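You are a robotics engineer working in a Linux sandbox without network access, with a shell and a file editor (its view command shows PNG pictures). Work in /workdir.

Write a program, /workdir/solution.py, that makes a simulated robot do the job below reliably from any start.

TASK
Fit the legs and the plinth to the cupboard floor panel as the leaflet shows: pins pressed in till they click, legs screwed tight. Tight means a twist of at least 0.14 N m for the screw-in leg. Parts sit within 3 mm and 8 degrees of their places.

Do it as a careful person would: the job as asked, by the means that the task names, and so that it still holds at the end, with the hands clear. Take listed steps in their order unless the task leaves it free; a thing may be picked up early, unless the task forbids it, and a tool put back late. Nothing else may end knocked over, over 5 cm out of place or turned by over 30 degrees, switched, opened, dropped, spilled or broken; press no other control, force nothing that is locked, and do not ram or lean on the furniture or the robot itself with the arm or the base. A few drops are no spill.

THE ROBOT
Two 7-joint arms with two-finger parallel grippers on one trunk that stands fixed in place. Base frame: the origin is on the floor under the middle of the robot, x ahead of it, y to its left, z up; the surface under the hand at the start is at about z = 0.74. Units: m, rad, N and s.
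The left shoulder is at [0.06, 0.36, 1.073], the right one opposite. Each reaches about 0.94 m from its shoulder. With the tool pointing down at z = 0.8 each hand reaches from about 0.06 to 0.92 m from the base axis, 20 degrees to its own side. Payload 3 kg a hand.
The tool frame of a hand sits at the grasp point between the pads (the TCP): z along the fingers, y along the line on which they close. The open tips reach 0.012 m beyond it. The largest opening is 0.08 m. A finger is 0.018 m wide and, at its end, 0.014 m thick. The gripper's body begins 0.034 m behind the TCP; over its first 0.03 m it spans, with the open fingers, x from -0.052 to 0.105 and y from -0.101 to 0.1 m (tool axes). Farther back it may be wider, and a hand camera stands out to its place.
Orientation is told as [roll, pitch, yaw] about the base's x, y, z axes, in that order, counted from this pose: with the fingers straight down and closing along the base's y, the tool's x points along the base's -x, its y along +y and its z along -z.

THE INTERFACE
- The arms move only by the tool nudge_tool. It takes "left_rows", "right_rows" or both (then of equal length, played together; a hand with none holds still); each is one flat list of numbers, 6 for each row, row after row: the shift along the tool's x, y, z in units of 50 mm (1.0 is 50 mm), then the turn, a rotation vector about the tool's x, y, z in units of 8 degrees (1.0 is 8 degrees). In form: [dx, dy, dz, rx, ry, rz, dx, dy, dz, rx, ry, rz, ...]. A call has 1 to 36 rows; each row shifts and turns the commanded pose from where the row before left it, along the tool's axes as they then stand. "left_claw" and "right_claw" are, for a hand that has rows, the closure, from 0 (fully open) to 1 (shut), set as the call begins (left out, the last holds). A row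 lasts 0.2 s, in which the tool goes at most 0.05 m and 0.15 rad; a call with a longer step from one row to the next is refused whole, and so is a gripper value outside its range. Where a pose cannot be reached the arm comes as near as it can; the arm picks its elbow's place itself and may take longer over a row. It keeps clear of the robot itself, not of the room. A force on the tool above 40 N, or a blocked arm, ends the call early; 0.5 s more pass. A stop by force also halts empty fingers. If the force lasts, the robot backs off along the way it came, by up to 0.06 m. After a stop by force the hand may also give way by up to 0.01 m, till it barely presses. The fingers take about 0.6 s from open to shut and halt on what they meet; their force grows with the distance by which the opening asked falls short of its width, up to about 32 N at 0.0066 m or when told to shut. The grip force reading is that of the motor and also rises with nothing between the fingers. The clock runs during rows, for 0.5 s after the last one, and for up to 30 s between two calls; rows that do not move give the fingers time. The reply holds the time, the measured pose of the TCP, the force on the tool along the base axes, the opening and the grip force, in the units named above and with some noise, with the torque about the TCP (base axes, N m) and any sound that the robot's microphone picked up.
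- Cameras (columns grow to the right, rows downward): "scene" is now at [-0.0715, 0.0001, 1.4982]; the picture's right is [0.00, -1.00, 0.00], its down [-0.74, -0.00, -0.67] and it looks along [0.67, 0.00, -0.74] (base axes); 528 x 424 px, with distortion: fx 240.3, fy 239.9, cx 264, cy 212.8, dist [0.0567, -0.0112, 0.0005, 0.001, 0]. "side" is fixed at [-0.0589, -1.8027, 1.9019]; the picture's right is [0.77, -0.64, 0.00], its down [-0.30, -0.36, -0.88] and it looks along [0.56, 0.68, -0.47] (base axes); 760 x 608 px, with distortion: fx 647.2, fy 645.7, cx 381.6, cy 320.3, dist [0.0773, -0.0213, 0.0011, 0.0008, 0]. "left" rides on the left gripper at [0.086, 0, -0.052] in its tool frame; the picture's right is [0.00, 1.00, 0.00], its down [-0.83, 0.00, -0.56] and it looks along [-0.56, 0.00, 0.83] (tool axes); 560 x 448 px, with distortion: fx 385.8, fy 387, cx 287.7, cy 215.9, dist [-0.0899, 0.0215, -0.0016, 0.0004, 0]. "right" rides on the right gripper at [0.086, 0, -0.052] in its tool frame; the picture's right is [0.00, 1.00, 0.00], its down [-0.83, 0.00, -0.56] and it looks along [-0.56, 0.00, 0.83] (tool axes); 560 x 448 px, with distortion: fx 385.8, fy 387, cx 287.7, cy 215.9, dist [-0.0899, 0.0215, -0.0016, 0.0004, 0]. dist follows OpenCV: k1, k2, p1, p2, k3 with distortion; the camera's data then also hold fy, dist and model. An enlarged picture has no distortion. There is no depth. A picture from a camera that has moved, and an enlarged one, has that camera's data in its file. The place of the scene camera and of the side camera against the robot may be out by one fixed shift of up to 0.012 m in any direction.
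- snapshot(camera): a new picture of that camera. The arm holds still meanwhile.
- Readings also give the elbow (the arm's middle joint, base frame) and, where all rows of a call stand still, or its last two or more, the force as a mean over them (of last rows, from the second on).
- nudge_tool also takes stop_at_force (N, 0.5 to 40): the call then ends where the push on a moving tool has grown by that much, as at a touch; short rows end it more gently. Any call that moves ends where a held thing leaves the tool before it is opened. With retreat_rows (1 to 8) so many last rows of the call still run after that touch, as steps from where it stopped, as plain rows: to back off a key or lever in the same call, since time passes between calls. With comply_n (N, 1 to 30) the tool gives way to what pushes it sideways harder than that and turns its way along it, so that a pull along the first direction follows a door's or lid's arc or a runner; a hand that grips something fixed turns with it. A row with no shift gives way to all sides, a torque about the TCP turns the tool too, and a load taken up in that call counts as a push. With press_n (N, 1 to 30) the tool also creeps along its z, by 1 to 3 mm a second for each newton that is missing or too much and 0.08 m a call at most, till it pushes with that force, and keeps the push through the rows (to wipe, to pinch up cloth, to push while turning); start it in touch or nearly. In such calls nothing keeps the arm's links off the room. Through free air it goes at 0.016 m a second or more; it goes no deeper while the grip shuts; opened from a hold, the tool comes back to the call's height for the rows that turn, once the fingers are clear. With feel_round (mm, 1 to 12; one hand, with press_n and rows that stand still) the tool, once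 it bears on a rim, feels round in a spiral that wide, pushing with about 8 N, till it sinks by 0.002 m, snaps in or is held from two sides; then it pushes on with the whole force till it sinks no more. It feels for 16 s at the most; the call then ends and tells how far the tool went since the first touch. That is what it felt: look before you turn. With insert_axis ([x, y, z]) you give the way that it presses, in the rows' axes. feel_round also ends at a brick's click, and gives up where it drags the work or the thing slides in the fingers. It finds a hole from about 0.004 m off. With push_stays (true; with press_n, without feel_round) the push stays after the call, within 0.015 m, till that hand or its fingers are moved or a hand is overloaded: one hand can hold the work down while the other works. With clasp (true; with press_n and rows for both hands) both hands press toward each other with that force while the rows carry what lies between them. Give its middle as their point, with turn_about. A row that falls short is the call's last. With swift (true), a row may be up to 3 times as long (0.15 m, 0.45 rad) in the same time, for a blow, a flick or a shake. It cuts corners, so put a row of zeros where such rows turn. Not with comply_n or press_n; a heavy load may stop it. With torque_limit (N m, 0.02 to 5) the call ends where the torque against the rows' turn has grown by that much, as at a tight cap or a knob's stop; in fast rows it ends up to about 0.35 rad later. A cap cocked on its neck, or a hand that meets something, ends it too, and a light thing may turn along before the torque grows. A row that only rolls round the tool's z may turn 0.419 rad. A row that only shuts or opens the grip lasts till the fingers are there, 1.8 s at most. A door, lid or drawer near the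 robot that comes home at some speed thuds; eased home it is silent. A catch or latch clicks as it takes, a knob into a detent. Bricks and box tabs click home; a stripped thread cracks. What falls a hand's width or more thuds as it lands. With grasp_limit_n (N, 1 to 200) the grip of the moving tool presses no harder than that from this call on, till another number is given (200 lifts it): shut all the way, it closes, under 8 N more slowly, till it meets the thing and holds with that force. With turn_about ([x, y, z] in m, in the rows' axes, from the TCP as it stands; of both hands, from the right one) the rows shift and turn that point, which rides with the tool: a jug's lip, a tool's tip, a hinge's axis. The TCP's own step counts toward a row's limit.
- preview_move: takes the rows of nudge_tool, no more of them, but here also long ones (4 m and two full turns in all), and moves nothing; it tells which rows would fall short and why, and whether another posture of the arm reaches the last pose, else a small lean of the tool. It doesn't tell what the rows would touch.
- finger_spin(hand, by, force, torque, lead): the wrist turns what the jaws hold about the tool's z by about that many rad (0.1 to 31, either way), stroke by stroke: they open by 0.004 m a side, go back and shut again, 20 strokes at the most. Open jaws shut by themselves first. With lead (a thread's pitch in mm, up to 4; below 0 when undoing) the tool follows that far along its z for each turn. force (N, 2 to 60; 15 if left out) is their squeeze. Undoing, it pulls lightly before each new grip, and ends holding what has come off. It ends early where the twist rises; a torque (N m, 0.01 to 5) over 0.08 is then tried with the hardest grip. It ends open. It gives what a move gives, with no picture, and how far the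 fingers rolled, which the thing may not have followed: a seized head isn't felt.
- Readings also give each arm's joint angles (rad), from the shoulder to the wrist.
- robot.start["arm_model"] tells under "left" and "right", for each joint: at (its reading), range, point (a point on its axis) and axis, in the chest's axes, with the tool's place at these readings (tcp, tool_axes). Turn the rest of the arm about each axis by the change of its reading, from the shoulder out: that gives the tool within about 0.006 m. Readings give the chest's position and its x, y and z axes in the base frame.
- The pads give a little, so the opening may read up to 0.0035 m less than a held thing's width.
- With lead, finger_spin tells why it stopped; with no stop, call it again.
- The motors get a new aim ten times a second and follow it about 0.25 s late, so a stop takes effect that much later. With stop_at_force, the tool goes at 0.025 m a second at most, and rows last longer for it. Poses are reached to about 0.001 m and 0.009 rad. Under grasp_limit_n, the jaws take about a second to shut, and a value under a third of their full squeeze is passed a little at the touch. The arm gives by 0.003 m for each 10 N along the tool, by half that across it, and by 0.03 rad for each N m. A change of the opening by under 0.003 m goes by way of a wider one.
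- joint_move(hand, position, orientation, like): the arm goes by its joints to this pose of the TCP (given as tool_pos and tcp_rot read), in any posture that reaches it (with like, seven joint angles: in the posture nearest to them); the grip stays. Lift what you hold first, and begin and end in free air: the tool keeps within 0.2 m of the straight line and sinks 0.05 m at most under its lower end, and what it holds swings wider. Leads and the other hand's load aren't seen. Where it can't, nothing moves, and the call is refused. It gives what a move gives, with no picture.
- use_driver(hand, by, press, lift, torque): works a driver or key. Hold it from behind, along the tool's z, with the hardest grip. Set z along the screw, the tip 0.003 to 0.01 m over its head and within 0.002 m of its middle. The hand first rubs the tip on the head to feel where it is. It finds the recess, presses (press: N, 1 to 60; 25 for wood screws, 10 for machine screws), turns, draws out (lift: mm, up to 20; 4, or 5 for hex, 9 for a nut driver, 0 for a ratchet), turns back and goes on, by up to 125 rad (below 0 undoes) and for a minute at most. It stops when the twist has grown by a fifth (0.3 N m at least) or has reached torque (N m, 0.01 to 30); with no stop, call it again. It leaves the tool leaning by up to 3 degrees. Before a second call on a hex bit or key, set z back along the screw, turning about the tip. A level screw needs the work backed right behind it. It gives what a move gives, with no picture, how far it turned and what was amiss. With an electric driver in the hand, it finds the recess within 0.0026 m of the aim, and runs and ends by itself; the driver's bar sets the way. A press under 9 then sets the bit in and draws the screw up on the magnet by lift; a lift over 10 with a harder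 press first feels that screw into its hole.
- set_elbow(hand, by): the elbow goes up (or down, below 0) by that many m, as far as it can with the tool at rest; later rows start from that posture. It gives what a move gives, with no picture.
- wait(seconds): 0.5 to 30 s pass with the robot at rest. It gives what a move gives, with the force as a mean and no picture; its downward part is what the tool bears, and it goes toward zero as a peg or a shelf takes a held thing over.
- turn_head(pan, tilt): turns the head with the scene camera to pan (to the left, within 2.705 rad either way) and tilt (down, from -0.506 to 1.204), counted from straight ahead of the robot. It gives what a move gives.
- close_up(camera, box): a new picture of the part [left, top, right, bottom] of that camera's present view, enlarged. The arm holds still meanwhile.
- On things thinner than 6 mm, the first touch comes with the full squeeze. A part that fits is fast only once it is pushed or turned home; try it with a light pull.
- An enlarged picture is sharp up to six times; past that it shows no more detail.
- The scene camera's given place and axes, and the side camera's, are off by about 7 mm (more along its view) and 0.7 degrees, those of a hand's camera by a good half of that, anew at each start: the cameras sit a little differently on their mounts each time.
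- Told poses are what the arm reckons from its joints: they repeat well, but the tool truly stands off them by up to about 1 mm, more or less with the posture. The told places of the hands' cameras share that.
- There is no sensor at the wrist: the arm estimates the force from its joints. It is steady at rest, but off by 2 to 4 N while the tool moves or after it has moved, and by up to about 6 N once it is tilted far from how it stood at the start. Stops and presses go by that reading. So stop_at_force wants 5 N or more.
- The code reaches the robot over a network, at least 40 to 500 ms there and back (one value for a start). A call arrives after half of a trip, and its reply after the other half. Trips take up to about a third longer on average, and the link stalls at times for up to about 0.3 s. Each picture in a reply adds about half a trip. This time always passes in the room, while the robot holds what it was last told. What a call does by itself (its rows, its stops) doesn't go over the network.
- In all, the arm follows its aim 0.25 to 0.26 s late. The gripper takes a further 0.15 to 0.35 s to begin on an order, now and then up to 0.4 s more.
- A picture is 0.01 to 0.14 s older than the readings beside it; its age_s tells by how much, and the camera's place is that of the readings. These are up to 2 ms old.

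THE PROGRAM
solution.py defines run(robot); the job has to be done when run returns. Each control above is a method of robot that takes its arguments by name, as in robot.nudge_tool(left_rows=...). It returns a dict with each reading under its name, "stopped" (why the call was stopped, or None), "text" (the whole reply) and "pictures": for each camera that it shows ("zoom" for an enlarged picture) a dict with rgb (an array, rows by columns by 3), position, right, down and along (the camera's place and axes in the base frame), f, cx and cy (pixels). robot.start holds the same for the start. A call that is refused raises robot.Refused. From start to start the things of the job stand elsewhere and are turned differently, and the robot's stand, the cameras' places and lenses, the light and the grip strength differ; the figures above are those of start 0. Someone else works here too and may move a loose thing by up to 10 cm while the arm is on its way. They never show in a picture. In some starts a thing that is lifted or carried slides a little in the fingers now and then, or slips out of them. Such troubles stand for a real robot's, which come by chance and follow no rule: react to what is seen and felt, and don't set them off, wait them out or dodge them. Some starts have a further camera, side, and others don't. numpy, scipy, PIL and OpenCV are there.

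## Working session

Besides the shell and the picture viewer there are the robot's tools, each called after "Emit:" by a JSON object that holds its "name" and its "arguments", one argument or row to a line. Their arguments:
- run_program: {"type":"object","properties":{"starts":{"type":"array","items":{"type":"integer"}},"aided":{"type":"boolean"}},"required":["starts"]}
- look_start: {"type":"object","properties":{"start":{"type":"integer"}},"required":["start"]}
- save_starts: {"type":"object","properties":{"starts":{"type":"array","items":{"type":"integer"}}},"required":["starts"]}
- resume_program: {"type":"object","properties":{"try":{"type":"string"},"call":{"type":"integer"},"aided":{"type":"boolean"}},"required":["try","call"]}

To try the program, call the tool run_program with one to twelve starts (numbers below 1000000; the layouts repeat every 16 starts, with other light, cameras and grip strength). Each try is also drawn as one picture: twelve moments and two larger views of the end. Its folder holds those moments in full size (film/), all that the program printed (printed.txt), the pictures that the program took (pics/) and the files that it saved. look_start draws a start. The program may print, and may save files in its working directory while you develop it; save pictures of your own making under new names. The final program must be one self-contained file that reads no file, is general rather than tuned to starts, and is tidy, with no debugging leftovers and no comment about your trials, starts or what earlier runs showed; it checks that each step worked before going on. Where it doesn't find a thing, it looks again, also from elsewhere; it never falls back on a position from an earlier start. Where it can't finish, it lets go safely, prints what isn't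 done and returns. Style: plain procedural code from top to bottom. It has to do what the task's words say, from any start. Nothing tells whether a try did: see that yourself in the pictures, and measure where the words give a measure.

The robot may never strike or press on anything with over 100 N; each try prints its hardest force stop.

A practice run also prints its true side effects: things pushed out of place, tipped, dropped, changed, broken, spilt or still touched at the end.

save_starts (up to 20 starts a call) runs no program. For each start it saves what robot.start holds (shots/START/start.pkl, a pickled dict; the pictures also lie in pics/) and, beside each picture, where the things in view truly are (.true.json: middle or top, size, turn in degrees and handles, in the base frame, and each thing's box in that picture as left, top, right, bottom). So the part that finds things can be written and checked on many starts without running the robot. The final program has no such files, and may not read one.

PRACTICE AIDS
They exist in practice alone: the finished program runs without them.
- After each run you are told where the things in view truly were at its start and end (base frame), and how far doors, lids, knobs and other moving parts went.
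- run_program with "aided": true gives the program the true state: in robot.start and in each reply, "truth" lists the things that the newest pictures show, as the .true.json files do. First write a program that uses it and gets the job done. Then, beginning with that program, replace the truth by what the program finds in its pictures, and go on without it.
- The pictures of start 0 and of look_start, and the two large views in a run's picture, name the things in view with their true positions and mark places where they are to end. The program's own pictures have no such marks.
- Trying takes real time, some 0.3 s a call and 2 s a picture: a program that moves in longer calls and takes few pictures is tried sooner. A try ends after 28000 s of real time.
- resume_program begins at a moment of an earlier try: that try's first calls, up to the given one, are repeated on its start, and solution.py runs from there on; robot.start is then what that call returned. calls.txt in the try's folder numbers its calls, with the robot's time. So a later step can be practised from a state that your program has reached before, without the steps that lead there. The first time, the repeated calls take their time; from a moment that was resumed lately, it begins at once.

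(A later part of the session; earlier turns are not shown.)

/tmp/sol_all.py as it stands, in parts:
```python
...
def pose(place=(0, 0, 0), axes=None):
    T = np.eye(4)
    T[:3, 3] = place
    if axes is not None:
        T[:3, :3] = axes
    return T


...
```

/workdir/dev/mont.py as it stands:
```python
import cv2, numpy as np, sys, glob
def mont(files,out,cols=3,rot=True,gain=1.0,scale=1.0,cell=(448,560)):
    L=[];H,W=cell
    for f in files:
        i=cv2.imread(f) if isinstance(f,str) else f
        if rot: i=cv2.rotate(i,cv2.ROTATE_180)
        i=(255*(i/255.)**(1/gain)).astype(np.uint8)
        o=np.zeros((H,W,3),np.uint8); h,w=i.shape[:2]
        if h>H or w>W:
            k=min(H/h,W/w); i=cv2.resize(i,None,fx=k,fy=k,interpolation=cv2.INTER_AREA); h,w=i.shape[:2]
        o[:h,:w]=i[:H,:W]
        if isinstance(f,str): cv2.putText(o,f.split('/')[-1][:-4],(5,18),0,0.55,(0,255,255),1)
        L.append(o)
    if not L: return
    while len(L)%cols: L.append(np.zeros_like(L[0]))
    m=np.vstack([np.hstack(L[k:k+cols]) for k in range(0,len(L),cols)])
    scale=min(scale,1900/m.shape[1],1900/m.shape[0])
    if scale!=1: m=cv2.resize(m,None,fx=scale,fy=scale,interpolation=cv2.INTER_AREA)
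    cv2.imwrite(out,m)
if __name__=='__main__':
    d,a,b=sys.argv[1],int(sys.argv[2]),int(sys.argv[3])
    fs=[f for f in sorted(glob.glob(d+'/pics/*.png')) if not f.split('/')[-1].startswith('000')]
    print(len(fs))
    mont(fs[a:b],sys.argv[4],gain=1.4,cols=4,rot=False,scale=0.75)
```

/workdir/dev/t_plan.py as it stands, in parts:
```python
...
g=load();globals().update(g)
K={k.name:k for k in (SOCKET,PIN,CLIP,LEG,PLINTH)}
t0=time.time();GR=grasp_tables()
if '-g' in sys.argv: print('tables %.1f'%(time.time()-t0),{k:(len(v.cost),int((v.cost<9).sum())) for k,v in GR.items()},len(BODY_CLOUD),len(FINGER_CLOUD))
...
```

View /workdir/runs/018_start24/film.png

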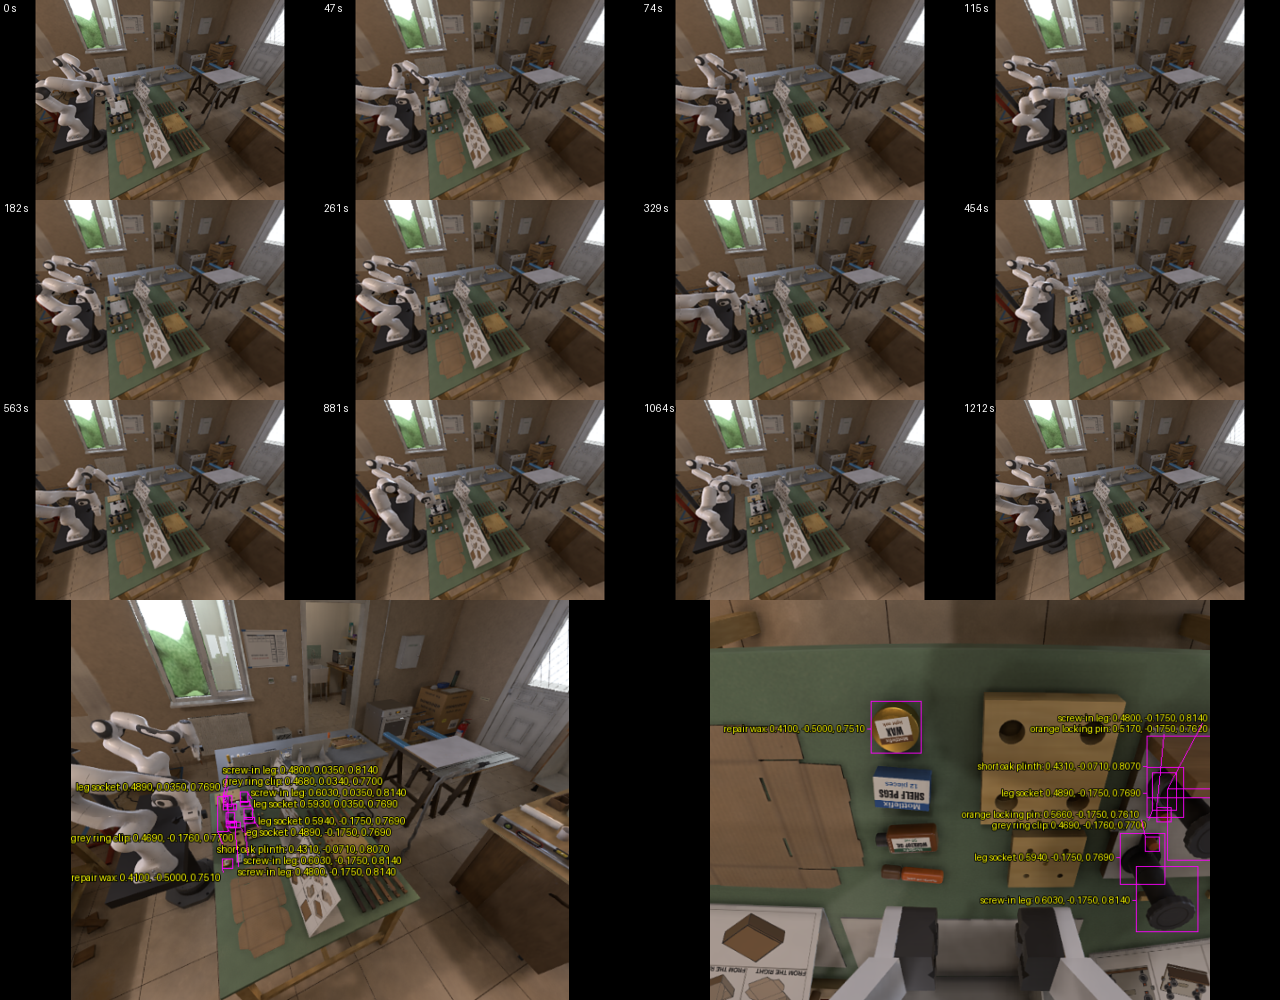

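```bash
cd /workdir; grep -v '^    #\|refit\|  grip\|^STATE\|held at' runs/018_start24/log.txt | cut -c1-220; cat dev/w/plan_all.txt | cut -c1-900
```

```text
CAL left 0.97 [-0.6  2.8  0.1 -4.1  1.6  2.2] (542.0,-69.4,758.1 t0.0 y0.0)
CAL right 0.95 [-3.5 -2.3 -1.7  2.   4.9 -6.7] (541.3,-70.1,757.7 t0.1 y0.0)
STOCK True pl(154.8,0.0,-18.1 t0.2 y0.1)0.91 le(-131.6,-304.9,8.8 t0.3 y24.4)0.77 le(-131.5,-218.2,8.8 t0.1 y70.8)0.73 le(-41.7,-218.0,8.9 t0.2 y-70.9)0.67 le(-41.5,-305.1,8.8 t0.1 y73.9)0.65 so(-18.3,304.7,-1.4 t0.7 y-2
ROUTE socket (-18.3,304.7,-1.4 t0.7 y-2.8) left c0.2 tool (-18.3,304.7,26.6 t0.0 y7.2) mis0 w38   -> (61.5,105.0,0.0 t0.0 y180.0) real 177 cpu 57
  lineup mouth (61.5,105.0,0.0 t0.0 y180.0) seat (61.5,105.0,0.0 t0.0 y180.0)
INSERT in
SEATED True socket [-0.1 -0.1  0.9 -0.1 -0.4 -0.2]
ROUTE socket (-145.3,162.7,-0.2 t3.2 y154.6) left c0.2 tool (-145.9,164.1,27.8 t3.2 y124.5) mis0 w38   -> (-61.5,105.0,0.0 t0.0 y0.0) real 227 cpu 60
  lineup mouth (-61.5,105.0,0.0 t0.0 y0.0) seat (-61.5,105.0,0.0 t0.0 y0.0)
INSERT in
SEATED True socket [ 0.5 -0.   1.  -0.2 -0.2 -0.1]
ROUTE socket (-167.2,18.8,-6.5 t1.1 y80.3) right c0.8 tool (-167.2,18.8,21.5 t0.0 y60.3) mis0 w38   -> (61.5,-105.0,0.0 t0.0 y180.0) real 256 cpu 61
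  lineup mouth (61.5,-105.0,0.0 t0.0 y180.0) seat (61.5,-105.0,0.0 t0.0 y180.0)
INSERT in
SEATED True socket [-0.3 -0.1  0.9 -0.1 -0.4 -0.1]
ROUTE socket (70.6,180.1,-4.3 t27.3 y9.1) left c1.7 tool (73.5,194.9,25.0 t27.3 y70.5) mis0 w38   -> (-61.5,-105.0,0.0 t0.0 y0.0) real 295 cpu 62
  lineup mouth (-61.5,-105.0,0.0 t0.0 y0.0) seat (-61.5,-105.0,0.0 t0.0 y0.0)
INSERT in
SEATED True socket [ 0.3  0.5  0.9  0.4 -0.2 -0.6]
ROUTE pin (184.5,-220.4,-1.6 t1.3 y-8.2) right c1.5 tool (184.5,-220.4,14.4 t0.0 y150.0) mis0 w13   -> (24.5,-105.0,4.3 t0.0 y30.0) real 326 cpu 68
SEATED True socket [-0.2 -0.2  0.7 -0.1 -0.5  0.1]
  lineup mouth (24.7,-104.9,4.3 t0.0 y30.1) seat (24.7,-104.8,4.3 t0.0 y30.1)
INSERT clicked
ROUTE pin (154.0,-368.0,-1.6 t1.2 y20.8) right c1.9 tool (154.0,-368.0,14.4 t0.0 y170.0) mis0 w13   -> (-24.5,105.0,4.3 t0.0 y-180.0) real 366 cpu 71
SEATED True socket [ 0.8 -0.2  0.9 -0.2 -0.2 -0.1]
  lineup mouth (-23.7,104.7,4.3 t0.0 y179.9) seat (-23.7,104.8,4.3 t0.0 y179.9)
INSERT clicked
ROUTE pin (-165.9,-84.1,-1.7 t0.6 y-2.6) right c2.3 tool (-165.9,-84.1,14.3 t0.0 y-20.0) mis0 w13   -> (24.5,105.0,4.3 t0.0 y-160.0) real 397 cpu 73
SEATED True socket [-0.2 -0.3  0.6 -0.1 -0.4 -0.4]
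  lineup mouth (24.7,105.5,4.3 t0.0 y-160.4) seat (24.7,105.3,4.3 t0.0 y-160.4)
INSERT clicked
ROUTE pin (38.4,-159.8,-1.9 t1.1 y-13.6) right c6.0 tool (38.4,-159.8,14.1 t0.0 y-10.0) mis0 w13  PARK -> (80.0,-220.0,14.0 t0.0 y-120.0) real 437 cpu 75
ROUTE pin (79.5,-220.5,13.7 t0.1 y-120.6) right c4.7 tool (81.5,-225.9,31.7 t30.0 y110.0) mis29 w13   -> (-24.5,-105.0,4.3 t0.0 y80.0) real 459 cpu 77
SEATED True socket [ 0.2  0.6  0.6 -0.  -0.1 -0.7]
  lineup mouth (-24.3,-104.9,4.3 t0.0 y79.3) seat (-24.3,-104.4,4.3 t0.0 y79.3)
INSERT clicked
ROUTE clip (92.6,316.1,-17.2 t0.3 y111.3) left c0.2 tool (92.6,316.1,-3.1 t0.0 y-108.7) mis0 w47   -> (-61.5,105.0,4.4 t0.0 y0.0) real 483 cpu 79
SEATED True socket [-0.3 -0.   0.9  0.   0.1 -0.1]
  lineup mouth (-61.8,105.0,4.4 t0.0 y-0.1) seat (-61.8,105.0,4.4 t0.0 y-0.1)
INSERT in
SEATED True clip [-0.6 -0.5  1.5  0.  -0.  -0.1]
ROUTE clip (206.5,277.9,-17.3 t0.1 y-93.8) left c3.2 tool (206.5,277.9,-3.2 t0.0 y126.2) mis0 w47  PARK -> (174.2,269.9,-18.0 t0.0 y-120.0) real 511 cpu 81
ROUTE clip (173.8,269.9,-17.2 t0.1 y-120.1) left c2.4 tool (174.3,267.4,-1.0 t15.0 y99.9) mis14 w47   -> (-61.5,-105.0,4.4 t0.0 y0.0) real 529 cpu 82
SEATED True socket [ 0.1 -0.1  0.9 -0.   0.1 -0.4]
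  lineup mouth (-61.4,-105.1,4.4 t0.0 y-0.4) seat (-61.4,-105.1,4.4 t0.0 y-0.4)
INSERT in
SEATED True clip [ 1.1 -0.9  1.  -0.  -0.1 -0.4]
ROUTE leg (-41.7,-218.0,8.9 t0.2 y-70.9) right c0.0 tool (-41.7,-218.0,70.9 t0.0 y130.0) mis0 w54   -> (61.5,-105.0,33.0 t0.0 y50.0) real 557 cpu 85
SEATED True socket [-0.  -0.4  0.8 -0.  -0.5  0.5]
  lineup mouth (61.5,-104.6,33.0 t0.0 y50.5) seat (61.5,-104.6,33.0 t0.0 y50.5)
INSERT in
SEATED True leg [-0.5  0.8  2.  -0.  -0.  -0. ]
ROUTE leg (-41.5,-305.1,8.8 t0.1 y73.9) right c0.0 tool (-41.5,-305.1,70.8 t0.0 y80.0) mis0 w54   -> (-61.5,-105.0,33.0 t0.0 y100.0) real 647 cpu 88
SEATED True socket [ 0.2 -0.4  0.9 -0.   0.3 -0.3]
  lineup mouth (-61.3,-105.4,33.0 t0.0 y99.7) seat (-61.3,-105.4,33.0 t0.0 y99.7)
INSERT in
SEATED True leg [ 0.   1.3  1.7  0.1 -0.1 -0. ]
ROUTE leg (-131.5,-218.2,8.8 t0.1 y70.8) right c1.2 tool (-131.5,-218.2,70.8 t0.0 y-10.0) mis0 w54   -> (-61.5,105.0,33.0 t0.0 y-170.0) real 752 cpu 90
SEATED True socket [-0.   0.2  0.8 -0.   0.2 -0.3]
  lineup mouth (-61.5,105.2,33.0 t0.0 y-170.3) seat (-61.5,105.2,33.0 t0.0 y-170.3)
INSERT in
SEATED True leg [ 1.2  0.2  1.6 -0.2 -0.1  0.2]
ROUTE leg (-131.6,-304.9,8.8 t0.3 y24.4) right c1.2 tool (-131.6,-304.9,70.8 t0.0 y-20.0) mis0 w54   -> (61.5,105.0,33.0 t0.0 y-160.0) real 854 cpu 93
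SEATED True socket [-0.2 -0.2  0.7 -0.  -0.5  0.3]
  lineup mouth (61.7,105.2,33.0 t0.0 y-159.7) seat (61.7,105.2,33.0 t0.0 y-159.7)
INSERT in
SEATED True leg [ 1.   0.6  1.6 -0.2  0.  -0.5]
ROUTE plinth (154.8,0.0,-18.1 t0.2 y0.1) right c0.2 tool (146.8,0.0,70.9 t0.0 y-89.9) mis0 w16   -> (-111.3,0.0,0.0 t0.0 y0.0) real 937 cpu 95
  lineup mouth (-111.3,0.0,0.0 t0.0 y0.0) seat (-111.3,0.0,0.0 t0.0 y0.0)
INSERT in
SEATED True plinth [-0.4 -0.4 -0.2 -0.  -0.   0.2]
END real 971 cpu 96 calls 466
16 25s pin(244,33 t2)L c3.0 lean14 mis14 w13; pin(-125,-360 t2)R c5.8 lean15 mis14 w13; plinth(154,0 t0)L c6.1 lean0 mis0 w16 PARK(-59,259,-2 t0); pin(123,-138 t91)R c10.7 lean0 mis89 w13 PARK(140,-140,-10 t91); pin(140,-140 t91)R c5.8 lean0 mis90 w7 HAND
17 35s socket(196,221 t0)L c10.2 lean0 mis0 w38 PARK(88,295,-5 t0); leg(40,-166 t1)R c3.8 lean0 mis0 w54 PARK(-159,0,3 t0); pin(65,-103 t25)R c5.2 lean5 mis29 w13 PARK(40,-40,16 t0); leg(169,-320 t1)R c3.4 lean0 mis0 w54 PARK(100,-339,3 t0); pin(195,-222 t1)R c2.9 lean0 mis0 w13; plinth(154,0 t0)L c5.7 lean19 mis19 w16 PARK(-59,259,-2 t0); pin(204,17 t1)L c4.7 lean29 mis29 w13
18 22s pin(-178,-153 t1)L c4.9 lean29 mis29 w13; plinth(154,0 t0)L c4.4 lean0 mis0 w16 PARK(-59,259,-2 t0)
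19 25s pin(-125,-300 t1)R c2.5 lean0 mis0 w13; pin(-171,-80 t0)R c9.7 lean59 mis59 w13 PARK(-100,-220,24 t0); plinth(154,0 t0)L c7.5 lean29 mis29 w16 PARK(-59,259,-2 t0); pin(203,-107 t2)R c5.5 lean29 mis29 w13; clip(111,241 t0)L c3.3 lean14 mis14 w47; clip(222,213 t0)L c3.5 lean14 mis14 w47
20 22s pin(-189,-194 t1)R c3.8 lean14 mis14 w13; pin(-152,-365 t3)R c5.2 lean28 mis29 w13; plinth(155,0 t0)R c4.6 lean0 mis0 w16 PARK(-59,259,-2 t0); pin(214,61 t1)R c3.3 lean15 mis14 w13; pin(102,-175 t90)R c7.4 lean0 mis90 w7 HAND
21 27s leg(-69,-167 t40)R c6.3 lean40 mis0 w54 PARK(-159,20,3 t0); pin(12,-191 t1)R c2.7 lean0 mis0 w13; pin(190,-205 t90)R c11.3 lean0 mis89 w13 PARK(80,-200,4 t90); pin(80,-200 t90)R c5.3 lean0 mis90 w7 HAND; plinth(219,21 t0)L c3.9 lean30 mis29 w16
22 42s leg(-45,-169 t75)R c5.9 lean14 mis90 w31 HAND PARK(-120,-259,29 t0); pin(152,-182 t1)L c4.9 lean15 mis14 w13; plinth(154,0 t0)L c6.4 lean0 mis0 w16 PARK(-40,240,-2 t0); pin(224,-84 t1)L c4.0 lean15 mis14 w13
23 28s pin(224,-50 t4)R c2.7 lean4 mis0 w13; pin(-113,-361 t1)R c5.7 lean29 mis29 w13
24 20s pin(38,-159 t1)R c4.6 lean15 mis14 w13; clip(206,277 t1)L c3.2 lean0 mis0 w47 PARK(190,274,-17 t0)
25 28s leg(-150,-147 t0)R c5.2 lean0 mis0 w54 PARK(19,-339,3 t0); leg(-76,-167 t75)L c7.7 lean15 mis59 w54 PARK(60,319,3 t0); pin(-196,-265 t2)R c3.0 lean14 mis14 w13; pin(166,-215 t1)R c5.5 lean15 mis14 w13; plinth(154,0 t0)L c5.4 lean0 mis0 w16 PARK(-40,240,-2 t0)
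26 31s socket(-176,-30 t1)R c4.2 lean29 mis29 w38; pin(184,-216 t1)R c2.6 lean0 mis0 w13; pin(104,-345 t1)R c2.6 lean0 mis0 w13; leg(56,-169 t1)R c3.8 lean0 mis0 w54 PARK(-160,0,3 t0); pin(-22,-363 t2)R c3.6 lean14 mis14 w13; plinth(154,0 t0)L c7.5 lean29 mis29 w16 PARK(-59,259,-2 t0); pin(255,-68 t1)R c8.4 lean45 mis44 w13 PARK(80,-220,13 t0); pin(80,-220 t0)R c3.6 lean14 mis14 w13; clip(113,287 t0)L c4.5 lean0 mis0 w17 PARK(88,280,-17 t0); leg(-130,-168 t1)R c4.1 lean0 mis0 w54 PARK(-140,-260,29 t0); clip(88,280 t0)L c2.7 lean0 mis0 w17
27 20s clip(98,183 t0)L c2.8 lean14 mis14 w47
28 37s pin(159,-260 t1)R c3.3 lean15 mis14 w13; leg(-41,-218 t0)R c4.2 lean0 mis0 w54 PARK(80,-239,19 t0); leg(-131,-217 t0)R c6.0 lean0 mis0 w54 PARK(100,-339,3 t0); pin(-98,-175 t93)R c11.6 lean2 mis89 w7 PARK(-160,-140,-10 t93); pin(-160,-140 t93)R c5.9 lean2 mis90 w7 HAND; STUCK clip; leg(-131,-304 t1)R c3.1 lean0 mis0 w54 PARK(-100,-300,29 t0); leg(-100,-300 t0)R c7.0 lean0 mis0 w54 PARK(-99,-300,29 t0); leg(-99,-300 t0)R c11.0 lean0 mis0 w54 PARK(-99,-300,29 t0); leg(-99,-300 t0)R c15.0 lean0 mis0 w54 PARK(-99,-300,29 t0); leg(-99,-300 t0)R c19.0 lean0 mis0 w54 PARK(-99,-300,29 t0); leg(-99,-300 t0)R c23.0 lean0 mis0 w54 PARK(-99,-300,29 t0); leg(-99,-300 t0)R c27.0 lean0 mis0 w54 PARK(-99,-300,29 t0); leg(-99,-300 t0)R c31.0 lean0 mis0 w54 PARK(-99,-300,29 t0); leg(-99,-300 t0)R c35.0 lean0 mis0 w54 PARK(-99,-300,29 t0); plinth(154,0 t0)L c3.2 lean21 mis19 w16
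29 25s pin(-188,-155 t0)R c4.3 lean29 mis29 w13; plinth(154,0 t0)R c4.6 lean0 mis0 w16 PARK(-40,240,-2 t0); pin(121,-5 t91)R c10.9 lean1 mis90 w13 PARK(80,-40,7 t91); pin(80,-40 t91)R c5.5 lean1 mis90 w7 HAND; clip(258,90 t0)L c8.4 lean29 mis29 w47 PARK(150,185,-17 t0); leg(-54,-171 t1)R c4.1 lean0 mis0 w54 PARK(160,-199,3 t0)
30 22s pin(-150,-90 t2)L c3.0 lean0 mis0 w13; leg(-41,-218 t0)R c3.8 lean0 mis0 w54 PARK(140,-220,3 t0); pin(-70,-163 t2)R c5.3 lean29 mis29 w13; plinth(154,0 t0)L c7.1 lean0 mis0 w16 PARK(-59,259,-2 t0); pin(209,-80 t1)R c3.5 lean15 mis14 w13; clip(105,301 t0)L c3.4 lean15 mis14 w47
31 25s socket(-134,173 t3)R c2.9 lean13 mis14 w38; plinth(154,0 t0)L c4.5 lean0 mis0 w16 PARK(-59,259,-2 t0); pin(121,-91 t90)R c21.9 lean0 mis89 w13 PARK(80,-40,6 t90); leg(20,-171 t1)R c3.2 lean0 mis0 w54 PARK(100,-239,19 t0); pin(80,-40 t90)L c6.1 lean0 mis90 w7 HAND
```

```bash
cd /workdir; grep -v '^    #\|refit\|  grip\|held at' runs/018_start16/log.txt | cut -c1-260 | tail -50; cat src/g_find.py
```

```text
STATE 79
ROUTE socket (-126.2,304.8,-1.2 t1.0 y4.2) left c0.0 tool (-126.2,304.8,26.8 t0.0 y-15.8) mis0 w38   -> (-61.5,105.0,0.0 t0.0 y0.0) real 240 cpu 66
  lineup mouth (-61.5,105.0,0.0 t0.0 y0.0) seat (-61.5,105.0,0.0 t0.0 y0.0)
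INSERT in
SEATED True socket [-0.4 -0.8  1.  -0.1 -0.3 -0.1]
STATE 105
ROUTE socket (70.0,196.8,-5.5 t6.3 y123.1) left c0.6 tool (72.8,195.7,22.3 t6.3 y153.2) mis0 w38   -> (-61.5,-105.0,0.0 t0.0 y0.0) real 274 cpu 68
  lineup mouth (-61.5,-105.0,0.0 t0.0 y0.0) seat (-61.5,-105.0,0.0 t0.0 y0.0)
INSERT in
SEATED True socket [-0.3 -0.6  0.9  0.3 -0.2  0.1]
STATE 127
ROUTE socket (-149.0,166.5,-0.1 t3.0 y52.4) left c0.6 tool (-149.9,167.7,27.9 t3.0 y32.4) mis0 w38   -> (61.5,-105.0,0.0 t0.0 y180.0) real 303 cpu 70
  lineup mouth (61.5,-105.0,0.0 t0.0 y180.0) seat (61.5,-105.0,0.0 t0.0 y180.0)
INSERT in
SEATED True socket [ 0.1  0.1  0.5 -0.3 -0.4 -0. ]
STATE 153
ROUTE pin (244.0,33.1,-1.8 t0.3 y16.5) left c3.4 tool (241.5,33.5,15.8 t15.0 y-10.0) mis14 w13   -> (24.5,105.0,4.3 t0.0 y-170.0) real 338 cpu 74
SEATED True socket [ 0.5 -0.3  0.4 -0.  -0.5  0.2]
  lineup mouth (24.0,105.2,4.3 t0.0 y-169.8) seat (24.0,105.3,4.3 t0.0 y-169.8)
INSERT clicked
STATE 180
ROUTE pin (-125.9,-360.4,-1.6 t1.8 y-28.1) right c6.3 tool (-125.0,-362.8,16.0 t15.0 y-70.0) mis14 w13   -> (-24.5,105.0,4.3 t0.0 y-110.0) real 394 cpu 79
FORGET clip (137.8,334.2,-17.4 t0.3 y15.2)
SETBACK something has been moved
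STOCK True cl(137.8,334.0,-17.7 t0.7 y15.4)0.90
STATE 193
ROUTE pin (-125.9,-360.4,-1.6 t1.8 y-28.1) right c6.3 tool (-125.0,-362.8,16.0 t15.0 y-70.0) mis14 w13   -> (-24.5,105.0,4.3 t0.0 y-110.0) real 421 cpu 83
FORGET clip (137.8,334.0,-17.7 t0.7 y15.4)
SETBACK something has been moved
STOCK True cl(137.4,333.9,-17.3 t0.6 y15.4)0.90
STATE 206
ROUTE pin (-125.9,-360.4,-1.6 t1.8 y-28.1) right c6.3 tool (-125.0,-362.8,16.0 t15.0 y-70.0) mis14 w13   -> (-24.5,105.0,4.3 t0.0 y-110.0) real 448 cpu 88
FORGET clip (137.4,333.9,-17.3 t0.6 y15.4)
SETBACK something has been moved
STOCK True cl(137.6,333.9,-17.4 t0.6 y15.4)0.91
STATE 219
ROUTE pin (-125.9,-360.4,-1.6 t1.8 y-28.1) right c6.3 tool (-125.0,-362.8,16.0 t15.0 y-70.0) mis14 w13   -> (-24.5,105.0,4.3 t0.0 y-110.0) real 473 cpu 93
FORGET clip (137.6,333.9,-17.4 t0.6 y15.4)
SETBACK something has been moved
STOCK True cl(137.7,333.9,-17.4 t0.9 y15.4)0.90
STATE 232
ROUTE pin (-125.9,-360.4,-1.6 t1.8 y-28.1) right c6.3 tool (-125.0,-362.8,16.0 t15.0 y-70.0) mis14 w13   -> (-24.5,105.0,4.3 t0.0 y-110.0) real 497 cpu 98
FORGET clip (137.7,333.9,-17.4 t0.9 y15.4)
SETBACK something has been moved
STOCK True cl(137.6,334.0,-17.8 t0.8 y15.4)0.89
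STATE 245
ROUTE pin (-125.9,-360.4,-1.6 t1.8 y-28.1) right c6.3 tool (-125.0,-362.8,16.0 t15.0 y-70.0) mis14 w13   -> (-24.5,105.0,4.3 t0.0 y-110.0) real 522 cpu 103
FORGET clip (137.6,334.0,-17.8 t0.8 y15.4)
SETBACK something has been moved
END real 531 cpu 103 calls 250
# ---------------------------------------------------------------- finding parts by their colour and outline

WINDOW = 96
COMPASS = np.array([[np.cos(a), np.sin(a)] for a in spread(0, 2 * np.pi, np.pi / 10)], np.float32)


def colour_mask(tones, white, colour):
    value = (tones / white).mean(axis=2)
    r, g, b = (tones / white / (value[..., None] + 0.04)).transpose(2, 0, 1)
    plain = (g - (r + b) / 2 < 0.08) & (r - b < 0.16 + 0.6 * np.maximum(0.5 - value, 0)) | (value < 0.09)
    mask = {"dark": plain & (value < 0.55), "grey": plain & (value < 0.8), "orange": r - g > 0.47,
            "wood": (r - g > 0.1) & (r - b > 0.25), "green": (g - (r + b) / 2 > 0.08) & (r - g < -0.05)}[colour]
    return cv2.medianBlur(mask.astype(np.uint8), 3)


def window_mask(view, grid, colour):
    """The colour's mask in a cut-out; against the white panel, the line between a part and its shadow is drawn anew."""
    tones = sample(view.tones, grid)
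    mask = colour_mask(tones, view.arm.white, colour)
    panel = np.kron(ranges([(Record(solids=PANEL.solids, cuts=[]), np.eye(4))], view, grid[1::3, 1::3]), np.ones((3, 3))) < 9
    if colour == "dark" and panel.mean() > 0.2:
        value = np.clip(200 * np.sqrt((tones / view.arm.white).mean(axis=2)), 0, 255).astype(np.uint8)
        mask[panel & (value > max(cv2.threshold(value[panel], 0, 1, cv2.THRESH_OTSU)[0], 105))] = 0
    return mask


def signed_gap(mask):
    """Each pixel's distance from the mask's border; below 0 inside."""
    gap = cv2.distanceTransform(1 - mask, cv2.DIST_L2, 3) - cv2.distanceTransform(mask, cv2.DIST_L2, 3)
    return np.clip(gap - 0.5 * np.sign(gap), -200, 200)


def ranges(scene, view, uv):
    """How deep in the view the rays through these pixels first meet one of the shapes."""
    rays = np.c_[(uv.reshape(-1, 2) - view.centre) / view.f, np.ones(uv.size // 2)]
    depth = np.full(len(rays), 9.0)
    for shape, T in scene:
        eye = inverse(T) @ view.camera
        start, ways = eye[None, :3, 3], rays @ eye[:3, :3].T
        cuts = [ray_span(c, start, ways) for c in shape.cuts]
        for s in shape.solids:
            enter, leave = ray_span(s, start, ways)
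            through = leave - enter - sum(np.maximum(np.minimum(leave, b) - np.maximum(enter, a), 0) for a, b in cuts)
            depth = np.where((through > 0.2 * MM) & (enter > 0), np.minimum(depth, enter), depth)
    return depth.reshape(uv.shape[:-1])


def centre_of(thing):
    return carry(thing.pose, thing.kind.middle)


def screens_near(things, place, reach):
    return [(t.kind, t.pose) for t in things if np.linalg.norm(centre_of(t) - place) < t.kind.radius + reach + 0.05]


def windows_on(place, span, colour, views, things, count=6):
    """Cut-outs round a place from the views that show it best, with the colour's border and what is in the way."""
    windows, screens = [], screens_near(things, place, span)
    for view in views:
        q = carry(inverse(view.camera), place)
        if q[2] < 0.02 or not in_frame(view, to_pixels(view, q), -0.5 * span * view.f / q[2]):
            continue
        pitch = 2 * span * view.f / q[2] / WINDOW
        corner = to_pixels(view, q) - pitch * WINDOW / 2
        grid = corner + pitch * np.stack(np.meshgrid(np.arange(WINDOW), np.arange(WINDOW)), -1)
        coarse = grid[1::3, 1::3]
        blind = ~in_frame(view, coarse) | (ranges(screens + [(view.fingers, view.tool)], view, coarse) < 9)
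        depth = np.where(ndimage.binary_dilation(blind), 0, ranges([(JIG, np.eye(4))], view, coarse))
        gap = cv2.GaussianBlur(signed_gap(window_mask(view, grid, colour)), (0, 0), 0.7)
        maps = np.dstack([gap, *np.gradient(gap)[::-1], np.kron(depth, np.ones((3, 3)))]).astype(np.float32)
        windows.append(Record(view=view, f=view.f / pitch, centre=(view.centre - corner) / pitch, maps=maps, grid=coarse,
                              worth=(depth[8:-8, 8:-8] > q[2]).mean() / np.sqrt(max(pitch, 1) / pitch)))
    return sorted((w for w in windows if w.worth > 0.03), key=lambda w: -w.worth)[:count]


def outline_terms(kind, poses, windows):
    """For many poses: how far the outermost points lie off the colour's border, which of them show, and the slopes."""
    gaps, shown, slopes = [], [], []
    for w in windows:
        seen_as = (inverse(w.view.camera) @ poses).astype(np.float32)
        q = kind.corners @ seen_as[:, :3, :3].transpose(0, 2, 1) + seen_as[:, None, :3, 3]
        outermost = (COMPASS @ (q[..., :2] / q[..., 2:]).transpose(0, 2, 1)).argmax(axis=2)
        q = np.take_along_axis(q, outermost[..., None], axis=1)
        found = sample(w.maps, to_pixels(w, q))
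        normal = unit(found[..., 1:3] + 0.2 * COMPASS)
        slope = w.f / q[..., 2:] * np.dstack([normal, -(normal * q[..., :2]).sum(axis=2) / q[..., 2]])
        own = slope @ seen_as[:, :3, :3]
        gaps.append(found[..., 0])
        shown.append(q[..., 2] < found[..., 3] + 3 * MM)
        slopes.append(np.dstack([own, np.cross(kind.corners[outermost] - kind.middle, own)]))
    return np.hstack(gaps), np.hstack(shown), np.hstack(slopes)


def outline_match(gaps, shown, width=1.5):
    """The share of the outline that lies on the colour's border; what is hidden counts a little against it."""
    met = (shown * np.exp(-0.5 * (gaps / width) ** 2)).sum(axis=1) - (shown & (gaps > 3 * width)).sum(axis=1)
    return met / (shown.sum(axis=1) + 0.3 * (~shown).sum(axis=1) + 3)


def buried(kind, poses, rock):
    """What it costs poses that they reach into something solid."""
    return 0.3 * np.clip(sunk(rock, poses, kind.skin[::len(kind.skin) // 100]) / (5 * MM) - 0.6, 0, 1)


def fit_outlines(kind, poses, windows, rock):
    """Move many rough poses till their outlines lie on the colour's border; gives the best unlike ones."""
    damping = np.diag(1 / np.r_[[0.12 * kind.radius] * 3, [0.14] * 3] ** 2)
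    for width in (10, 8, 7, 6, 5, 4, 4, 3, 3, 2.5, 2, 2, 2, 1.5, 1.5):
        gaps, shown, slopes = outline_terms(kind, poses, windows)
        keep = np.argsort(buried(kind, poses, rock) - outline_match(gaps, shown, width))
        keep = keep[:max(int(len(poses) * (0.75 if width < 7 else 1)), 24)]
        poses, gaps, shown, slopes = poses[keep], gaps[keep], shown[keep], slopes[keep]
        weight = shown / (1 + (gaps / width) ** 2) ** np.where(gaps > 0, 0.7, 2) / width ** 2
        weighted = slopes.transpose(0, 2, 1) * weight[:, None]
        step = -np.linalg.solve(weighted @ slopes + damping, weighted @ gaps[..., None])[..., 0]
        middles = (poses[:, :3, :3] @ (kind.middle + step[:, :3])[..., None])[..., 0] + poses[:, :3, 3]
        poses[:, :3, :3] = poses[:, :3, :3] @ Rotation.from_rotvec(step[:, 3:]).as_matrix()
        poses[:, :3, 3] = middles - poses[:, :3, :3] @ kind.middle
    match = outline_match(*outline_terms(kind, poses, windows)[:2]) - buried(kind, poses, rock)
    best = []
    for i in np.argsort(-match):
        if match[i] > max(match.max() - 0.12, 0.25) and all(mismatch(kind, poses[i], T)[1] > 20 * DEG for T in best):
            best.append(poses[i])
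    return best[:3]


def mismatch(kind, A, B):
    """The distance and the angle between two poses of a part, leaving out a round part's turn about its axis."""
    return np.linalg.norm(A[:3, 3] - B[:3, 3]), angle_between(A[:3, 2], B[:3, 2]) if kind.round else pose_gap(A, B)[1]


def likeness(kind, T, windows):
    """By how much the part's colour fills its outline more than the rim round it, and how much of it is shown."""
    inside, around, whole = [], [], 0
    for w in windows:
        own, gap, depth = ranges([(kind.body, T)], w.view, w.grid), w.maps[1::3, 1::3, 0], w.maps[1::3, 1::3, 3]
        covered = own < 9
        rim = ndimage.binary_dilation(covered, iterations=2) & ~covered
        inside.append(gap[covered & (own < depth + 2 * MM)] < 1)
        around.append(gap[rim & (depth > 0)] < -1)
        whole += covered.sum()
    inside, around = np.concatenate(inside), np.concatenate(around)
    return inside.sum() / (len(inside) + 1) - 1.5 * around.sum() / (len(around) + 1), len(inside) / (whole + 1)


def lug_darkness(T, views):
    """From -1 to 1: how dark the views are where the plinth's lugs would show."""
    votes = [0.0]
    for view in views:
        lugs = np.array([[10, y, 33] for y in (105, -105)]) * MM
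        uv = project(view, carry(T, lugs))
        nearest = ranges([(PLINTH.body, T), (view.fingers, view.tool)], view, uv)
        shown = in_frame(view, uv) & (nearest > carry(inverse(view.camera) @ T, lugs)[:, 2])
        votes += list(2.0 * colour_mask(sample(view.tones, np.tile(uv, (3, 1, 1)).repeat(3, axis=1)),
                                        view.arm.white, "dark")[1, 1::3][shown] - 1)
    return np.mean(votes)


def sighting(kind, T, windows, things, rock):
    """A part as the windows show it near that pose: fitted to the edges, with a grade (1 at best)."""
    screens = screens_near(things, carry(T, kind.middle), kind.radius) + [(JIG, np.eye(4))]
    T, edges = fit_pose(kind, T, [w.view for w in windows], (2.5, 1.5, 1, 0.7), screens)
    outline = float(outline_match(*outline_terms(kind, T[None], windows)[:2])[0])
    alike, shown = likeness(kind, T, windows)
    grade = 0.3 * outline + 0.3 * edges + 0.4 * alike * min(shown / 0.2, 1) - buried(kind, T[None], rock)[0]
    grade += 0.03 * (T[2, 2] > 0.995) + (0.1 * lug_darkness(T, [w.view for w in windows]) if kind is PLINTH else 0)
    return Record(kind=kind, pose=T, grade=grade, fitted=False, moves=0)


def best_sighting(kind, cores, views, things, rock, hints=()):
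    """The best of all poses that have the part's core at one of these places, and of the hinted ones."""
    pick, core, best = np.random.default_rng(0), np.array(kind.core[:3]) * MM, []
    for _ in range(3):
        middle = np.mean(cores, axis=0)
        windows = windows_on(middle, max(1.6 * kind.radius, 40 * MM), kind.colour, views, things)
        if not windows:
            break
        if kind is PLINTH and len(cores) > 2:
            along = np.linalg.svd(cores[:, :2] - middle[:2], full_matrices=False)[2][0]
            hints = [pose(middle) @ turn(2, np.arctan2(along[0], -along[1])) @ pose(-core)]
        starts = [[pose(pick.choice(cores) - R @ core, R) for R in kind.turns], hints,
                  [pose(middle - R @ core, R) for R in kind.turns if R[2, 2] > 0.99]]
        poses = [T for some in starts if len(some) for T in fit_outlines(kind, np.array(some), windows, rock)]
        poses += [shifted(upright(T), carry(T, core) - carry(upright(T), core)) for T in poses if 0.5 < T[2, 2] < 0.998]
        if kind is PLINTH:
            poses += [T @ pose([-16 * MM, 0, 0]) @ turn(2, np.pi) for T in poses]
        poses = [T for k, T in enumerate(poses)
                 if not any(np.all(np.less(mismatch(kind, T, S), (1 * MM, 0.04))) for S in poses[:k])] + list(hints)
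        before = best
        best = sorted((sighting(kind, T, windows, things, rock) for T in poses), key=lambda t: -t.grade)[:1]
        if not best or not 0.3 < best[0].grade < (1 if kind is PLINTH else 0.75) or (before and best[0].grade < before[0].grade + 0.02):
            break
        cores, hints = [carry(best[0].pose, core)], [best[0].pose]
    return best


def core_places(kinds, views, things, floor, area):
    """Places in the area where all views allow a ball of the kinds' colour as big as a core; the likeliest first."""
    cell, colour, ball = kinds[0].cell, kinds[0].colour, kinds[0].core[3] * MM
    ticks = [np.arange(a, b, cell, dtype=np.float32) for a, b in zip(area.lo, area.hi)]
    points = np.stack(np.meshgrid(*ticks, indexing="ij"), -1).reshape(-1, 3)
    above = points[:, 2] - floor.take(cells(points))
    alive = np.flatnonzero((above > kinds[0].rests[0] * MM) & (above < kinds[0].rests[1] * MM))
    doubt, votes = np.full(len(points), 9.0), np.full(len(points), 0.3)
    doubt[alive] = 0.25
    for view in views:
        mask = colour_mask(view.tones, view.arm.white, colour)
        gap = signed_gap(cv2.morphologyEx(mask, cv2.MORPH_CLOSE, np.ones((5, 5))))
        coarse = np.stack(np.meshgrid(*[np.arange(2, n + 4, 4) for n in gap.shape[::-1]]), -1)
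        solid = np.minimum(ndimage.minimum_filter(ranges([(view.fingers, view.tool)], view, coarse), 5),
                           ranges([(JIG, np.eye(4))] + [(t.kind, t.pose) for t in things], view, coarse))
        q = carry(inverse(view.camera).astype(np.float32), points[alive])
        uv = to_pixels(view, q)
        inside = in_frame(view, uv)
        (u, v), depth = (uv[inside] + 0.5).astype(int).T, q[inside, 2]
        clear = depth < solid[v // 4, u // 4]
        shown = alive[inside][clear]
        doubt[shown] += np.clip((gap[v, u] * depth / view.f + ball) / (1.5 * cell), 0, 1)[clear]
        votes[shown] += 1
        alive = alive[doubt[alive] < 3]
    doubt = np.where(doubt < 3, doubt / votes, 1).reshape([len(t) for t in ticks])
    crowded = ndimage.uniform_filter((doubt < 0.3) * 1.0, int(3 * kinds[0].radius / cell))
    rank = (ndimage.uniform_filter(doubt, 3) + 3 * crowded).ravel()
    chosen = np.flatnonzero(doubt < 0.3)
    return points[chosen[np.argsort(rank[chosen])]].astype(float)


def find_parts(world, kinds, views, area=WORK_AREA):
    """Parts of these kinds (all of one colour) that the views show in the area and that are not known yet."""
    things, found = world.things, []
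    wanted = {k.name: k.count - sum(t.kind is k for t in things) for k in kinds}
    floor = np.minimum(heights_with(world, things), np.where(world.ground > 10 * MM, -1, 35 * MM))
    places = core_places(kinds, views, things, floor, area)
    for t in things:
        places = places[shape_gap(t.kind.body, carry(inverse(t.pose), places)) > 2 * MM]
    support, rock = widened(floor, 12 * MM), bedrock(things)
    for _ in range(30):
        if not len(places) or all(sum(t.kind is k and t.grade > 0.6 for t in found) >= wanted[k.name] for k in kinds):
            break
        spent = np.linalg.norm(places - places[0], axis=1) < 0.6 * kinds[0].radius
        cores = places[spent]
        for _ in range(4 if kinds[0] is PLINTH else 0):
            cores = places[np.linalg.norm(places - cores.mean(axis=0), axis=1) < PLINTH.radius]
        seen = [t for k in kinds for t in best_sighting(k, cores, views, things + found, rock)]
        best = max((t for t in seen if sunk(support, t.pose[None], t.kind.corners)[0] > -8 * MM),
                   key=lambda t: t.grade, default=None)
        if best and best.grade > (0.6 if best.kind is PLINTH else 0.45):
            found.append(best)
            spent |= shape_gap(best.kind, carry(inverse(best.pose), places)) < 12 * MM
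        places = places[~spent]
    found.sort(key=lambda t: -t.grade)
    return found
```

```bash
cd /workdir/dev; cat t_x.py; cat common.py; cat ed.py; export OMP_NUM_THREADS=1 OPENBLAS_NUM_THREADS=1; python t_x.py 2>&1 | tail -30
```

```text
from common import *
g=load();globals().update(g)
K={k.name:k for k in (SOCKET,PIN,CLIP,LEG,PLINTH)};GR=grasp_tables();s=28
d=pickle.load(open(glob.glob(f'/workdir/runs/01[12]_start{s}/survey.pkl')[0],'rb'))
arms=[make_arm(Record(start=d['start']),h) for h in HANDS];c=pickle.load(open('cals2.pkl','rb'))[s]
for a in arms: vars(a).update(c[a.hand])
th,edge=pickle.load(open(f'w/things{s}.pkl','rb'))
world=Record(arms=arms,ground=fixed_heights(edge),grasps=GR,failed=[],things=[Record(kind=K[n],pose=T,fitted=False,moves=0) for n,T,gr in th if n in('clip','plinth')])
print(arms[0].bench[:3,3],[(t.kind.name,(t.pose[:3,3]*1000).round(),round(heading(t.pose)/DEG)) for t in world.things],edge[cells(np.array([0,.2,0]))%760])
t=max((t for t in world.things if t.kind is CLIP),key=lambda t:t.pose[0,3]);G=GR['clip'];st=settled(t)
room=make_room(world,t)
tools=st@G.approach;ok=G.cost<np.inf
ease=ease_of(arms[0],tools);cost,bl=crowding(room,hand_points(tools,G.opening))
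lean=np.arccos(-tools[:,2,2])/DEG
for n in np.argsort(-ease*ok*(cost<np.inf))[:14]: print(n,'w%d lean%d az%d ease%.2f'%(G.width[n]*1000,lean[n],n%36*10,ease[n]),cost[n],bl[n],G.cost[n],(tools[n,:3,2]).round(2))
for n in np.argsort(-ease*ok)[:5]: print('any',n,'w%d lean%d az%d ease%.2f'%(G.width[n]*1000,lean[n],n%36*10,ease[n]),cost[n],bl[n],G.cost[n])
print([(r.cost,r.goal is None,[b.kind.name for b in r.blockers]) for r in routes(world,t,GOALS[2][1],(),np.inf)])
import sys,pickle,glob,json,time,os
import numpy as np, cv2
np.set_printoptions(precision=4,suppress=True,linewidth=200)
sys.path.insert(0,'/workdir/dev')
from mont import mont
def load(names=None):
    g={}
    fs=sorted(glob.glob('/workdir/src/*.py')) if names is None else [f'/workdir/src/{n}.py' for n in names]
    src=''.join(open(f).read() for f in fs)
    open('/tmp/sol_all.py','w').write(src)
    exec(compile(src,'/tmp/sol_all.py','exec'),g)
    return g
SURVEYS=list(range(14))
def survey(g,s,cal=True):
    """arms and views of a recorded survey"""
    d=pickle.load(open(glob.glob(f'/workdir/runs/00[89]_start{s}/survey.pkl')[0],'rb'))
    st=pickle.load(open(f'/workdir/shots/{s}/start.pkl','rb'))
    arms={h:g['make_arm'](g['Record'](start=st),h) for h in ('left','right')}
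    if cal:
        c=pickle.load(open('/workdir/dev/cals.pkl','rb'))[s]
        for h in arms:
            for k,v in c[h].items(): setattr(arms[h],k,v)
    views=[]
    for e in d['log']:
        v=g['make_view'](arms[e['hand']],e['pic']);v.tag=e['tag'];v.truth=e['truth'];views.append(v)
    return arms,views
def overlay(g,v,items,k=1,gain=1.3):
    im=(255*(v.rgb[...,::-1]/255.)**(1/gain)).astype(np.uint8)
    im=cv2.resize(im,None,fx=k,fy=k,interpolation=cv2.INTER_CUBIC)
    for n,(shape,T) in enumerate(items):
        p,w=g['visible_edges'](shape,(g['inverse'](T)@v.camera)[:3,3])
        uv=(g['project'](v,g['carry'](T,p))+0.5)*k-0.5
        for u in uv:
            if 0<=u[0]<im.shape[1]-1 and 0<=u[1]<im.shape[0]-1: im[int(round(u[1])),int(round(u[0]))]=[(0,0,255),(0,255,255),(255,0,255),(255,255,0)][n%4]
    return im
def dims(g,build,p,cases,steps=(2,1,0.5,0.25),free=None,spacing=4):
    """coordinate search on the gradient across the edges; cases: (view,T)"""
    def score(p):
        sh=g['make_shape'](*build(*p),edge_spacing=spacing,skin_spacing=50);tot=0;n=0
        for v,T in cases:
            pts,w=g['visible_edges'](sh,(g['inverse'](T)@v.camera)[:3,3])
            if not len(pts): continue
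            uv=g['project'](v,g['carry'](T,pts));al=g['unit'](g['project'](v,g['carry'](T,pts+1e-4*w))-uv);nr=np.c_[-al[:,1],al[:,0]]
            ok=g['in_frame'](v,uv)
            if ok.sum()==0: continue
            d=np.linalg.norm(g['sample'](v.tones,(uv+nr*0.8)[None])-g['sample'](v.tones,(uv-nr*0.8)[None]),axis=-1)[0]
            tot+=np.sqrt(d[ok]).sum();n+=ok.sum()
        return tot/max(n,1)
    p=np.array(p,float);best=score(p)
    for st in steps:
        for rep in range(3):
            ch=False
            for i in (free if free is not None else range(len(p))):
                for sg in (1,-1):
                    while True:
                        q=p.copy();q[i]+=sg*st;sc=score(q)
                        if sc>best: best,p,ch=sc,q,True
                        else: break
            if not ch: break
    return p,best
def survey2(g,s,cal=True):
    d=pickle.load(open(glob.glob(f'/workdir/runs/01[12]_start{s}/survey.pkl')[0],'rb'))
    arms={h:g['make_arm'](g['Record'](start=d['start']),h) for h in ('left','right')}
    if cal:
        c=pickle.load(open('/workdir/dev/cals2.pkl','rb'))[s]
        for h in arms:
            for k,v in c[h].items(): setattr(arms[h],k,v)
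    views=[]
    for e in d['log']:
        v=g['make_view'](arms[e['hand']],e['pic']);v.tag=e['tag'];views.append(v)
    return arms,views
def layout_truth(s):
    s%=16;th={}
    L=[]
    for f in glob.glob(f'/workdir/shots/{s}/pics/*.true.json'):
        d=json.load(open(f));L+=d if isinstance(d,list) else d.get('things',d)
    for f in glob.glob(f'/workdir/runs/00[89]_start{s}/survey.pkl'):
        for e in pickle.load(open(f,'rb'))['log']: L+=e['truth'] or []
    out=[]
    for t in L:
        if all(np.linalg.norm(np.array(t['centre'])-o['centre'])>0.01 for o in out): out.append(t)
    return out
def sub(f,a,b,n=1):
    f='/workdir/'+f;s=open(f).read();assert a in s,(f,a);assert n!=1 or s.count(a)==1,('many',f,a);open(f,'w').write(s.replace(a,b))
[0.6922 0.0307 0.759 ] [('plinth', array([155.,   0., -18.]), 0), ('clip', array([ 86., 227., -17.]), 177), ('clip', array([247., 197., -17.]), -28)] 0.318
740 w47 lean44 az200 ease0.07 1.0 1 3.55 [ 0.7  -0.1  -0.71]
741 w47 lean44 az210 ease0.04 1.0 1 3.55 [ 0.71  0.02 -0.71]
1506 w17 lean44 az300 ease-1.00 1.0 1 inf [-0.02  0.71 -0.71]
1498 w17 lean44 az220 ease0.32 1.0 3 inf [ 0.69  0.15 -0.71]
1499 w17 lean44 az230 ease0.28 1.0 1 inf [ 0.66  0.26 -0.71]
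1500 w17 lean44 az240 ease0.20 1.0 1 inf [ 0.6   0.37 -0.71]
1501 w17 lean44 az250 ease0.04 1.0 1 inf [ 0.53  0.47 -0.71]
1502 w17 lean44 az260 ease-1.00 1.0 1 inf [ 0.44  0.56 -0.71]
1503 w17 lean44 az270 ease-1.00 1.0 1 inf [ 0.33  0.62 -0.71]
1488 w17 lean45 az120 ease-1.00 inf 0 inf [ 0.02 -0.71 -0.71]
1489 w17 lean45 az130 ease-1.00 inf 0 inf [ 0.15 -0.69 -0.71]
1481 w17 lean45 az50 ease-1.00 inf 0 inf [-0.66 -0.26 -0.71]
1507 w17 lean44 az310 ease-1.00 1.0 1 inf [-0.15  0.69 -0.71]
1508 w17 lean44 az320 ease-1.00 inf 1 inf [-0.26  0.66 -0.71]
any 828 w17 lean45 az0 ease0.31 inf 3 4.25
any 792 w17 lean45 az0 ease0.29 inf 3 3.75
any 756 w17 lean45 az0 ease0.27 inf 3 3.25
any 936 w17 lean30 az0 ease0.24 inf 3 3.5
any 900 w17 lean30 az0 ease0.22 inf 3 3.0
[]
```

```bash
cd /workdir/dev; export OMP_NUM_THREADS=1 OPENBLAS_NUM_THREADS=1; python - <<'E'
import re
s=open('t_plan.py').read()
s=s.replace("t0=time.time();GR","""if '-c' in sys.argv:
    _nr=g['next_route']
    def nr(world,things,goals,blocked=()):
        if blocked: b=blocked[-1];print('   blocked',b.thing.kind.name,(b.thing.pose[:3,3]*1000).round(),'->',(b.target[:3,3]*1000).round(),'c%.1f'%b.cost,b.arm.hand,[(t.kind.name,(t.pose[:3,3]*1000).round()) for t in b.blockers])
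        return _nr(world,things,goals,blocked)
    g['next_route']=next_route=nr
t0=time.time();GR""",1)
open('t_plan.py','w').write(s)
E
python t_plan.py 28 -c | cut -c1-250
```

```text
   blocked pin [ -99. -176.  -11.] -> [-160. -100.  -11.] c22.5 right [('leg', array([ -42., -218.,    7.])), ('leg', array([-131., -218.,    7.]))]
   blocked pin [ -99. -176.  -11.] -> [-160. -100.  -11.] c16.9 right [('leg', array([-131., -218.,    7.]))]
28 38s pin(159,-260 t1)R c3.3 lean15 mis14 w13; leg(-41,-218 t0)R c4.2 lean0 mis0 w54 PARK(80,-239,19 t0); leg(-131,-217 t0)R c6.0 lean0 mis0 w54 PARK(100,-339,3 t0); pin(-98,-175 t93)R c11.6 lean2 mis89 w7 PARK(-160,-140,-10 t93); pin(-160,-140 t93)
```

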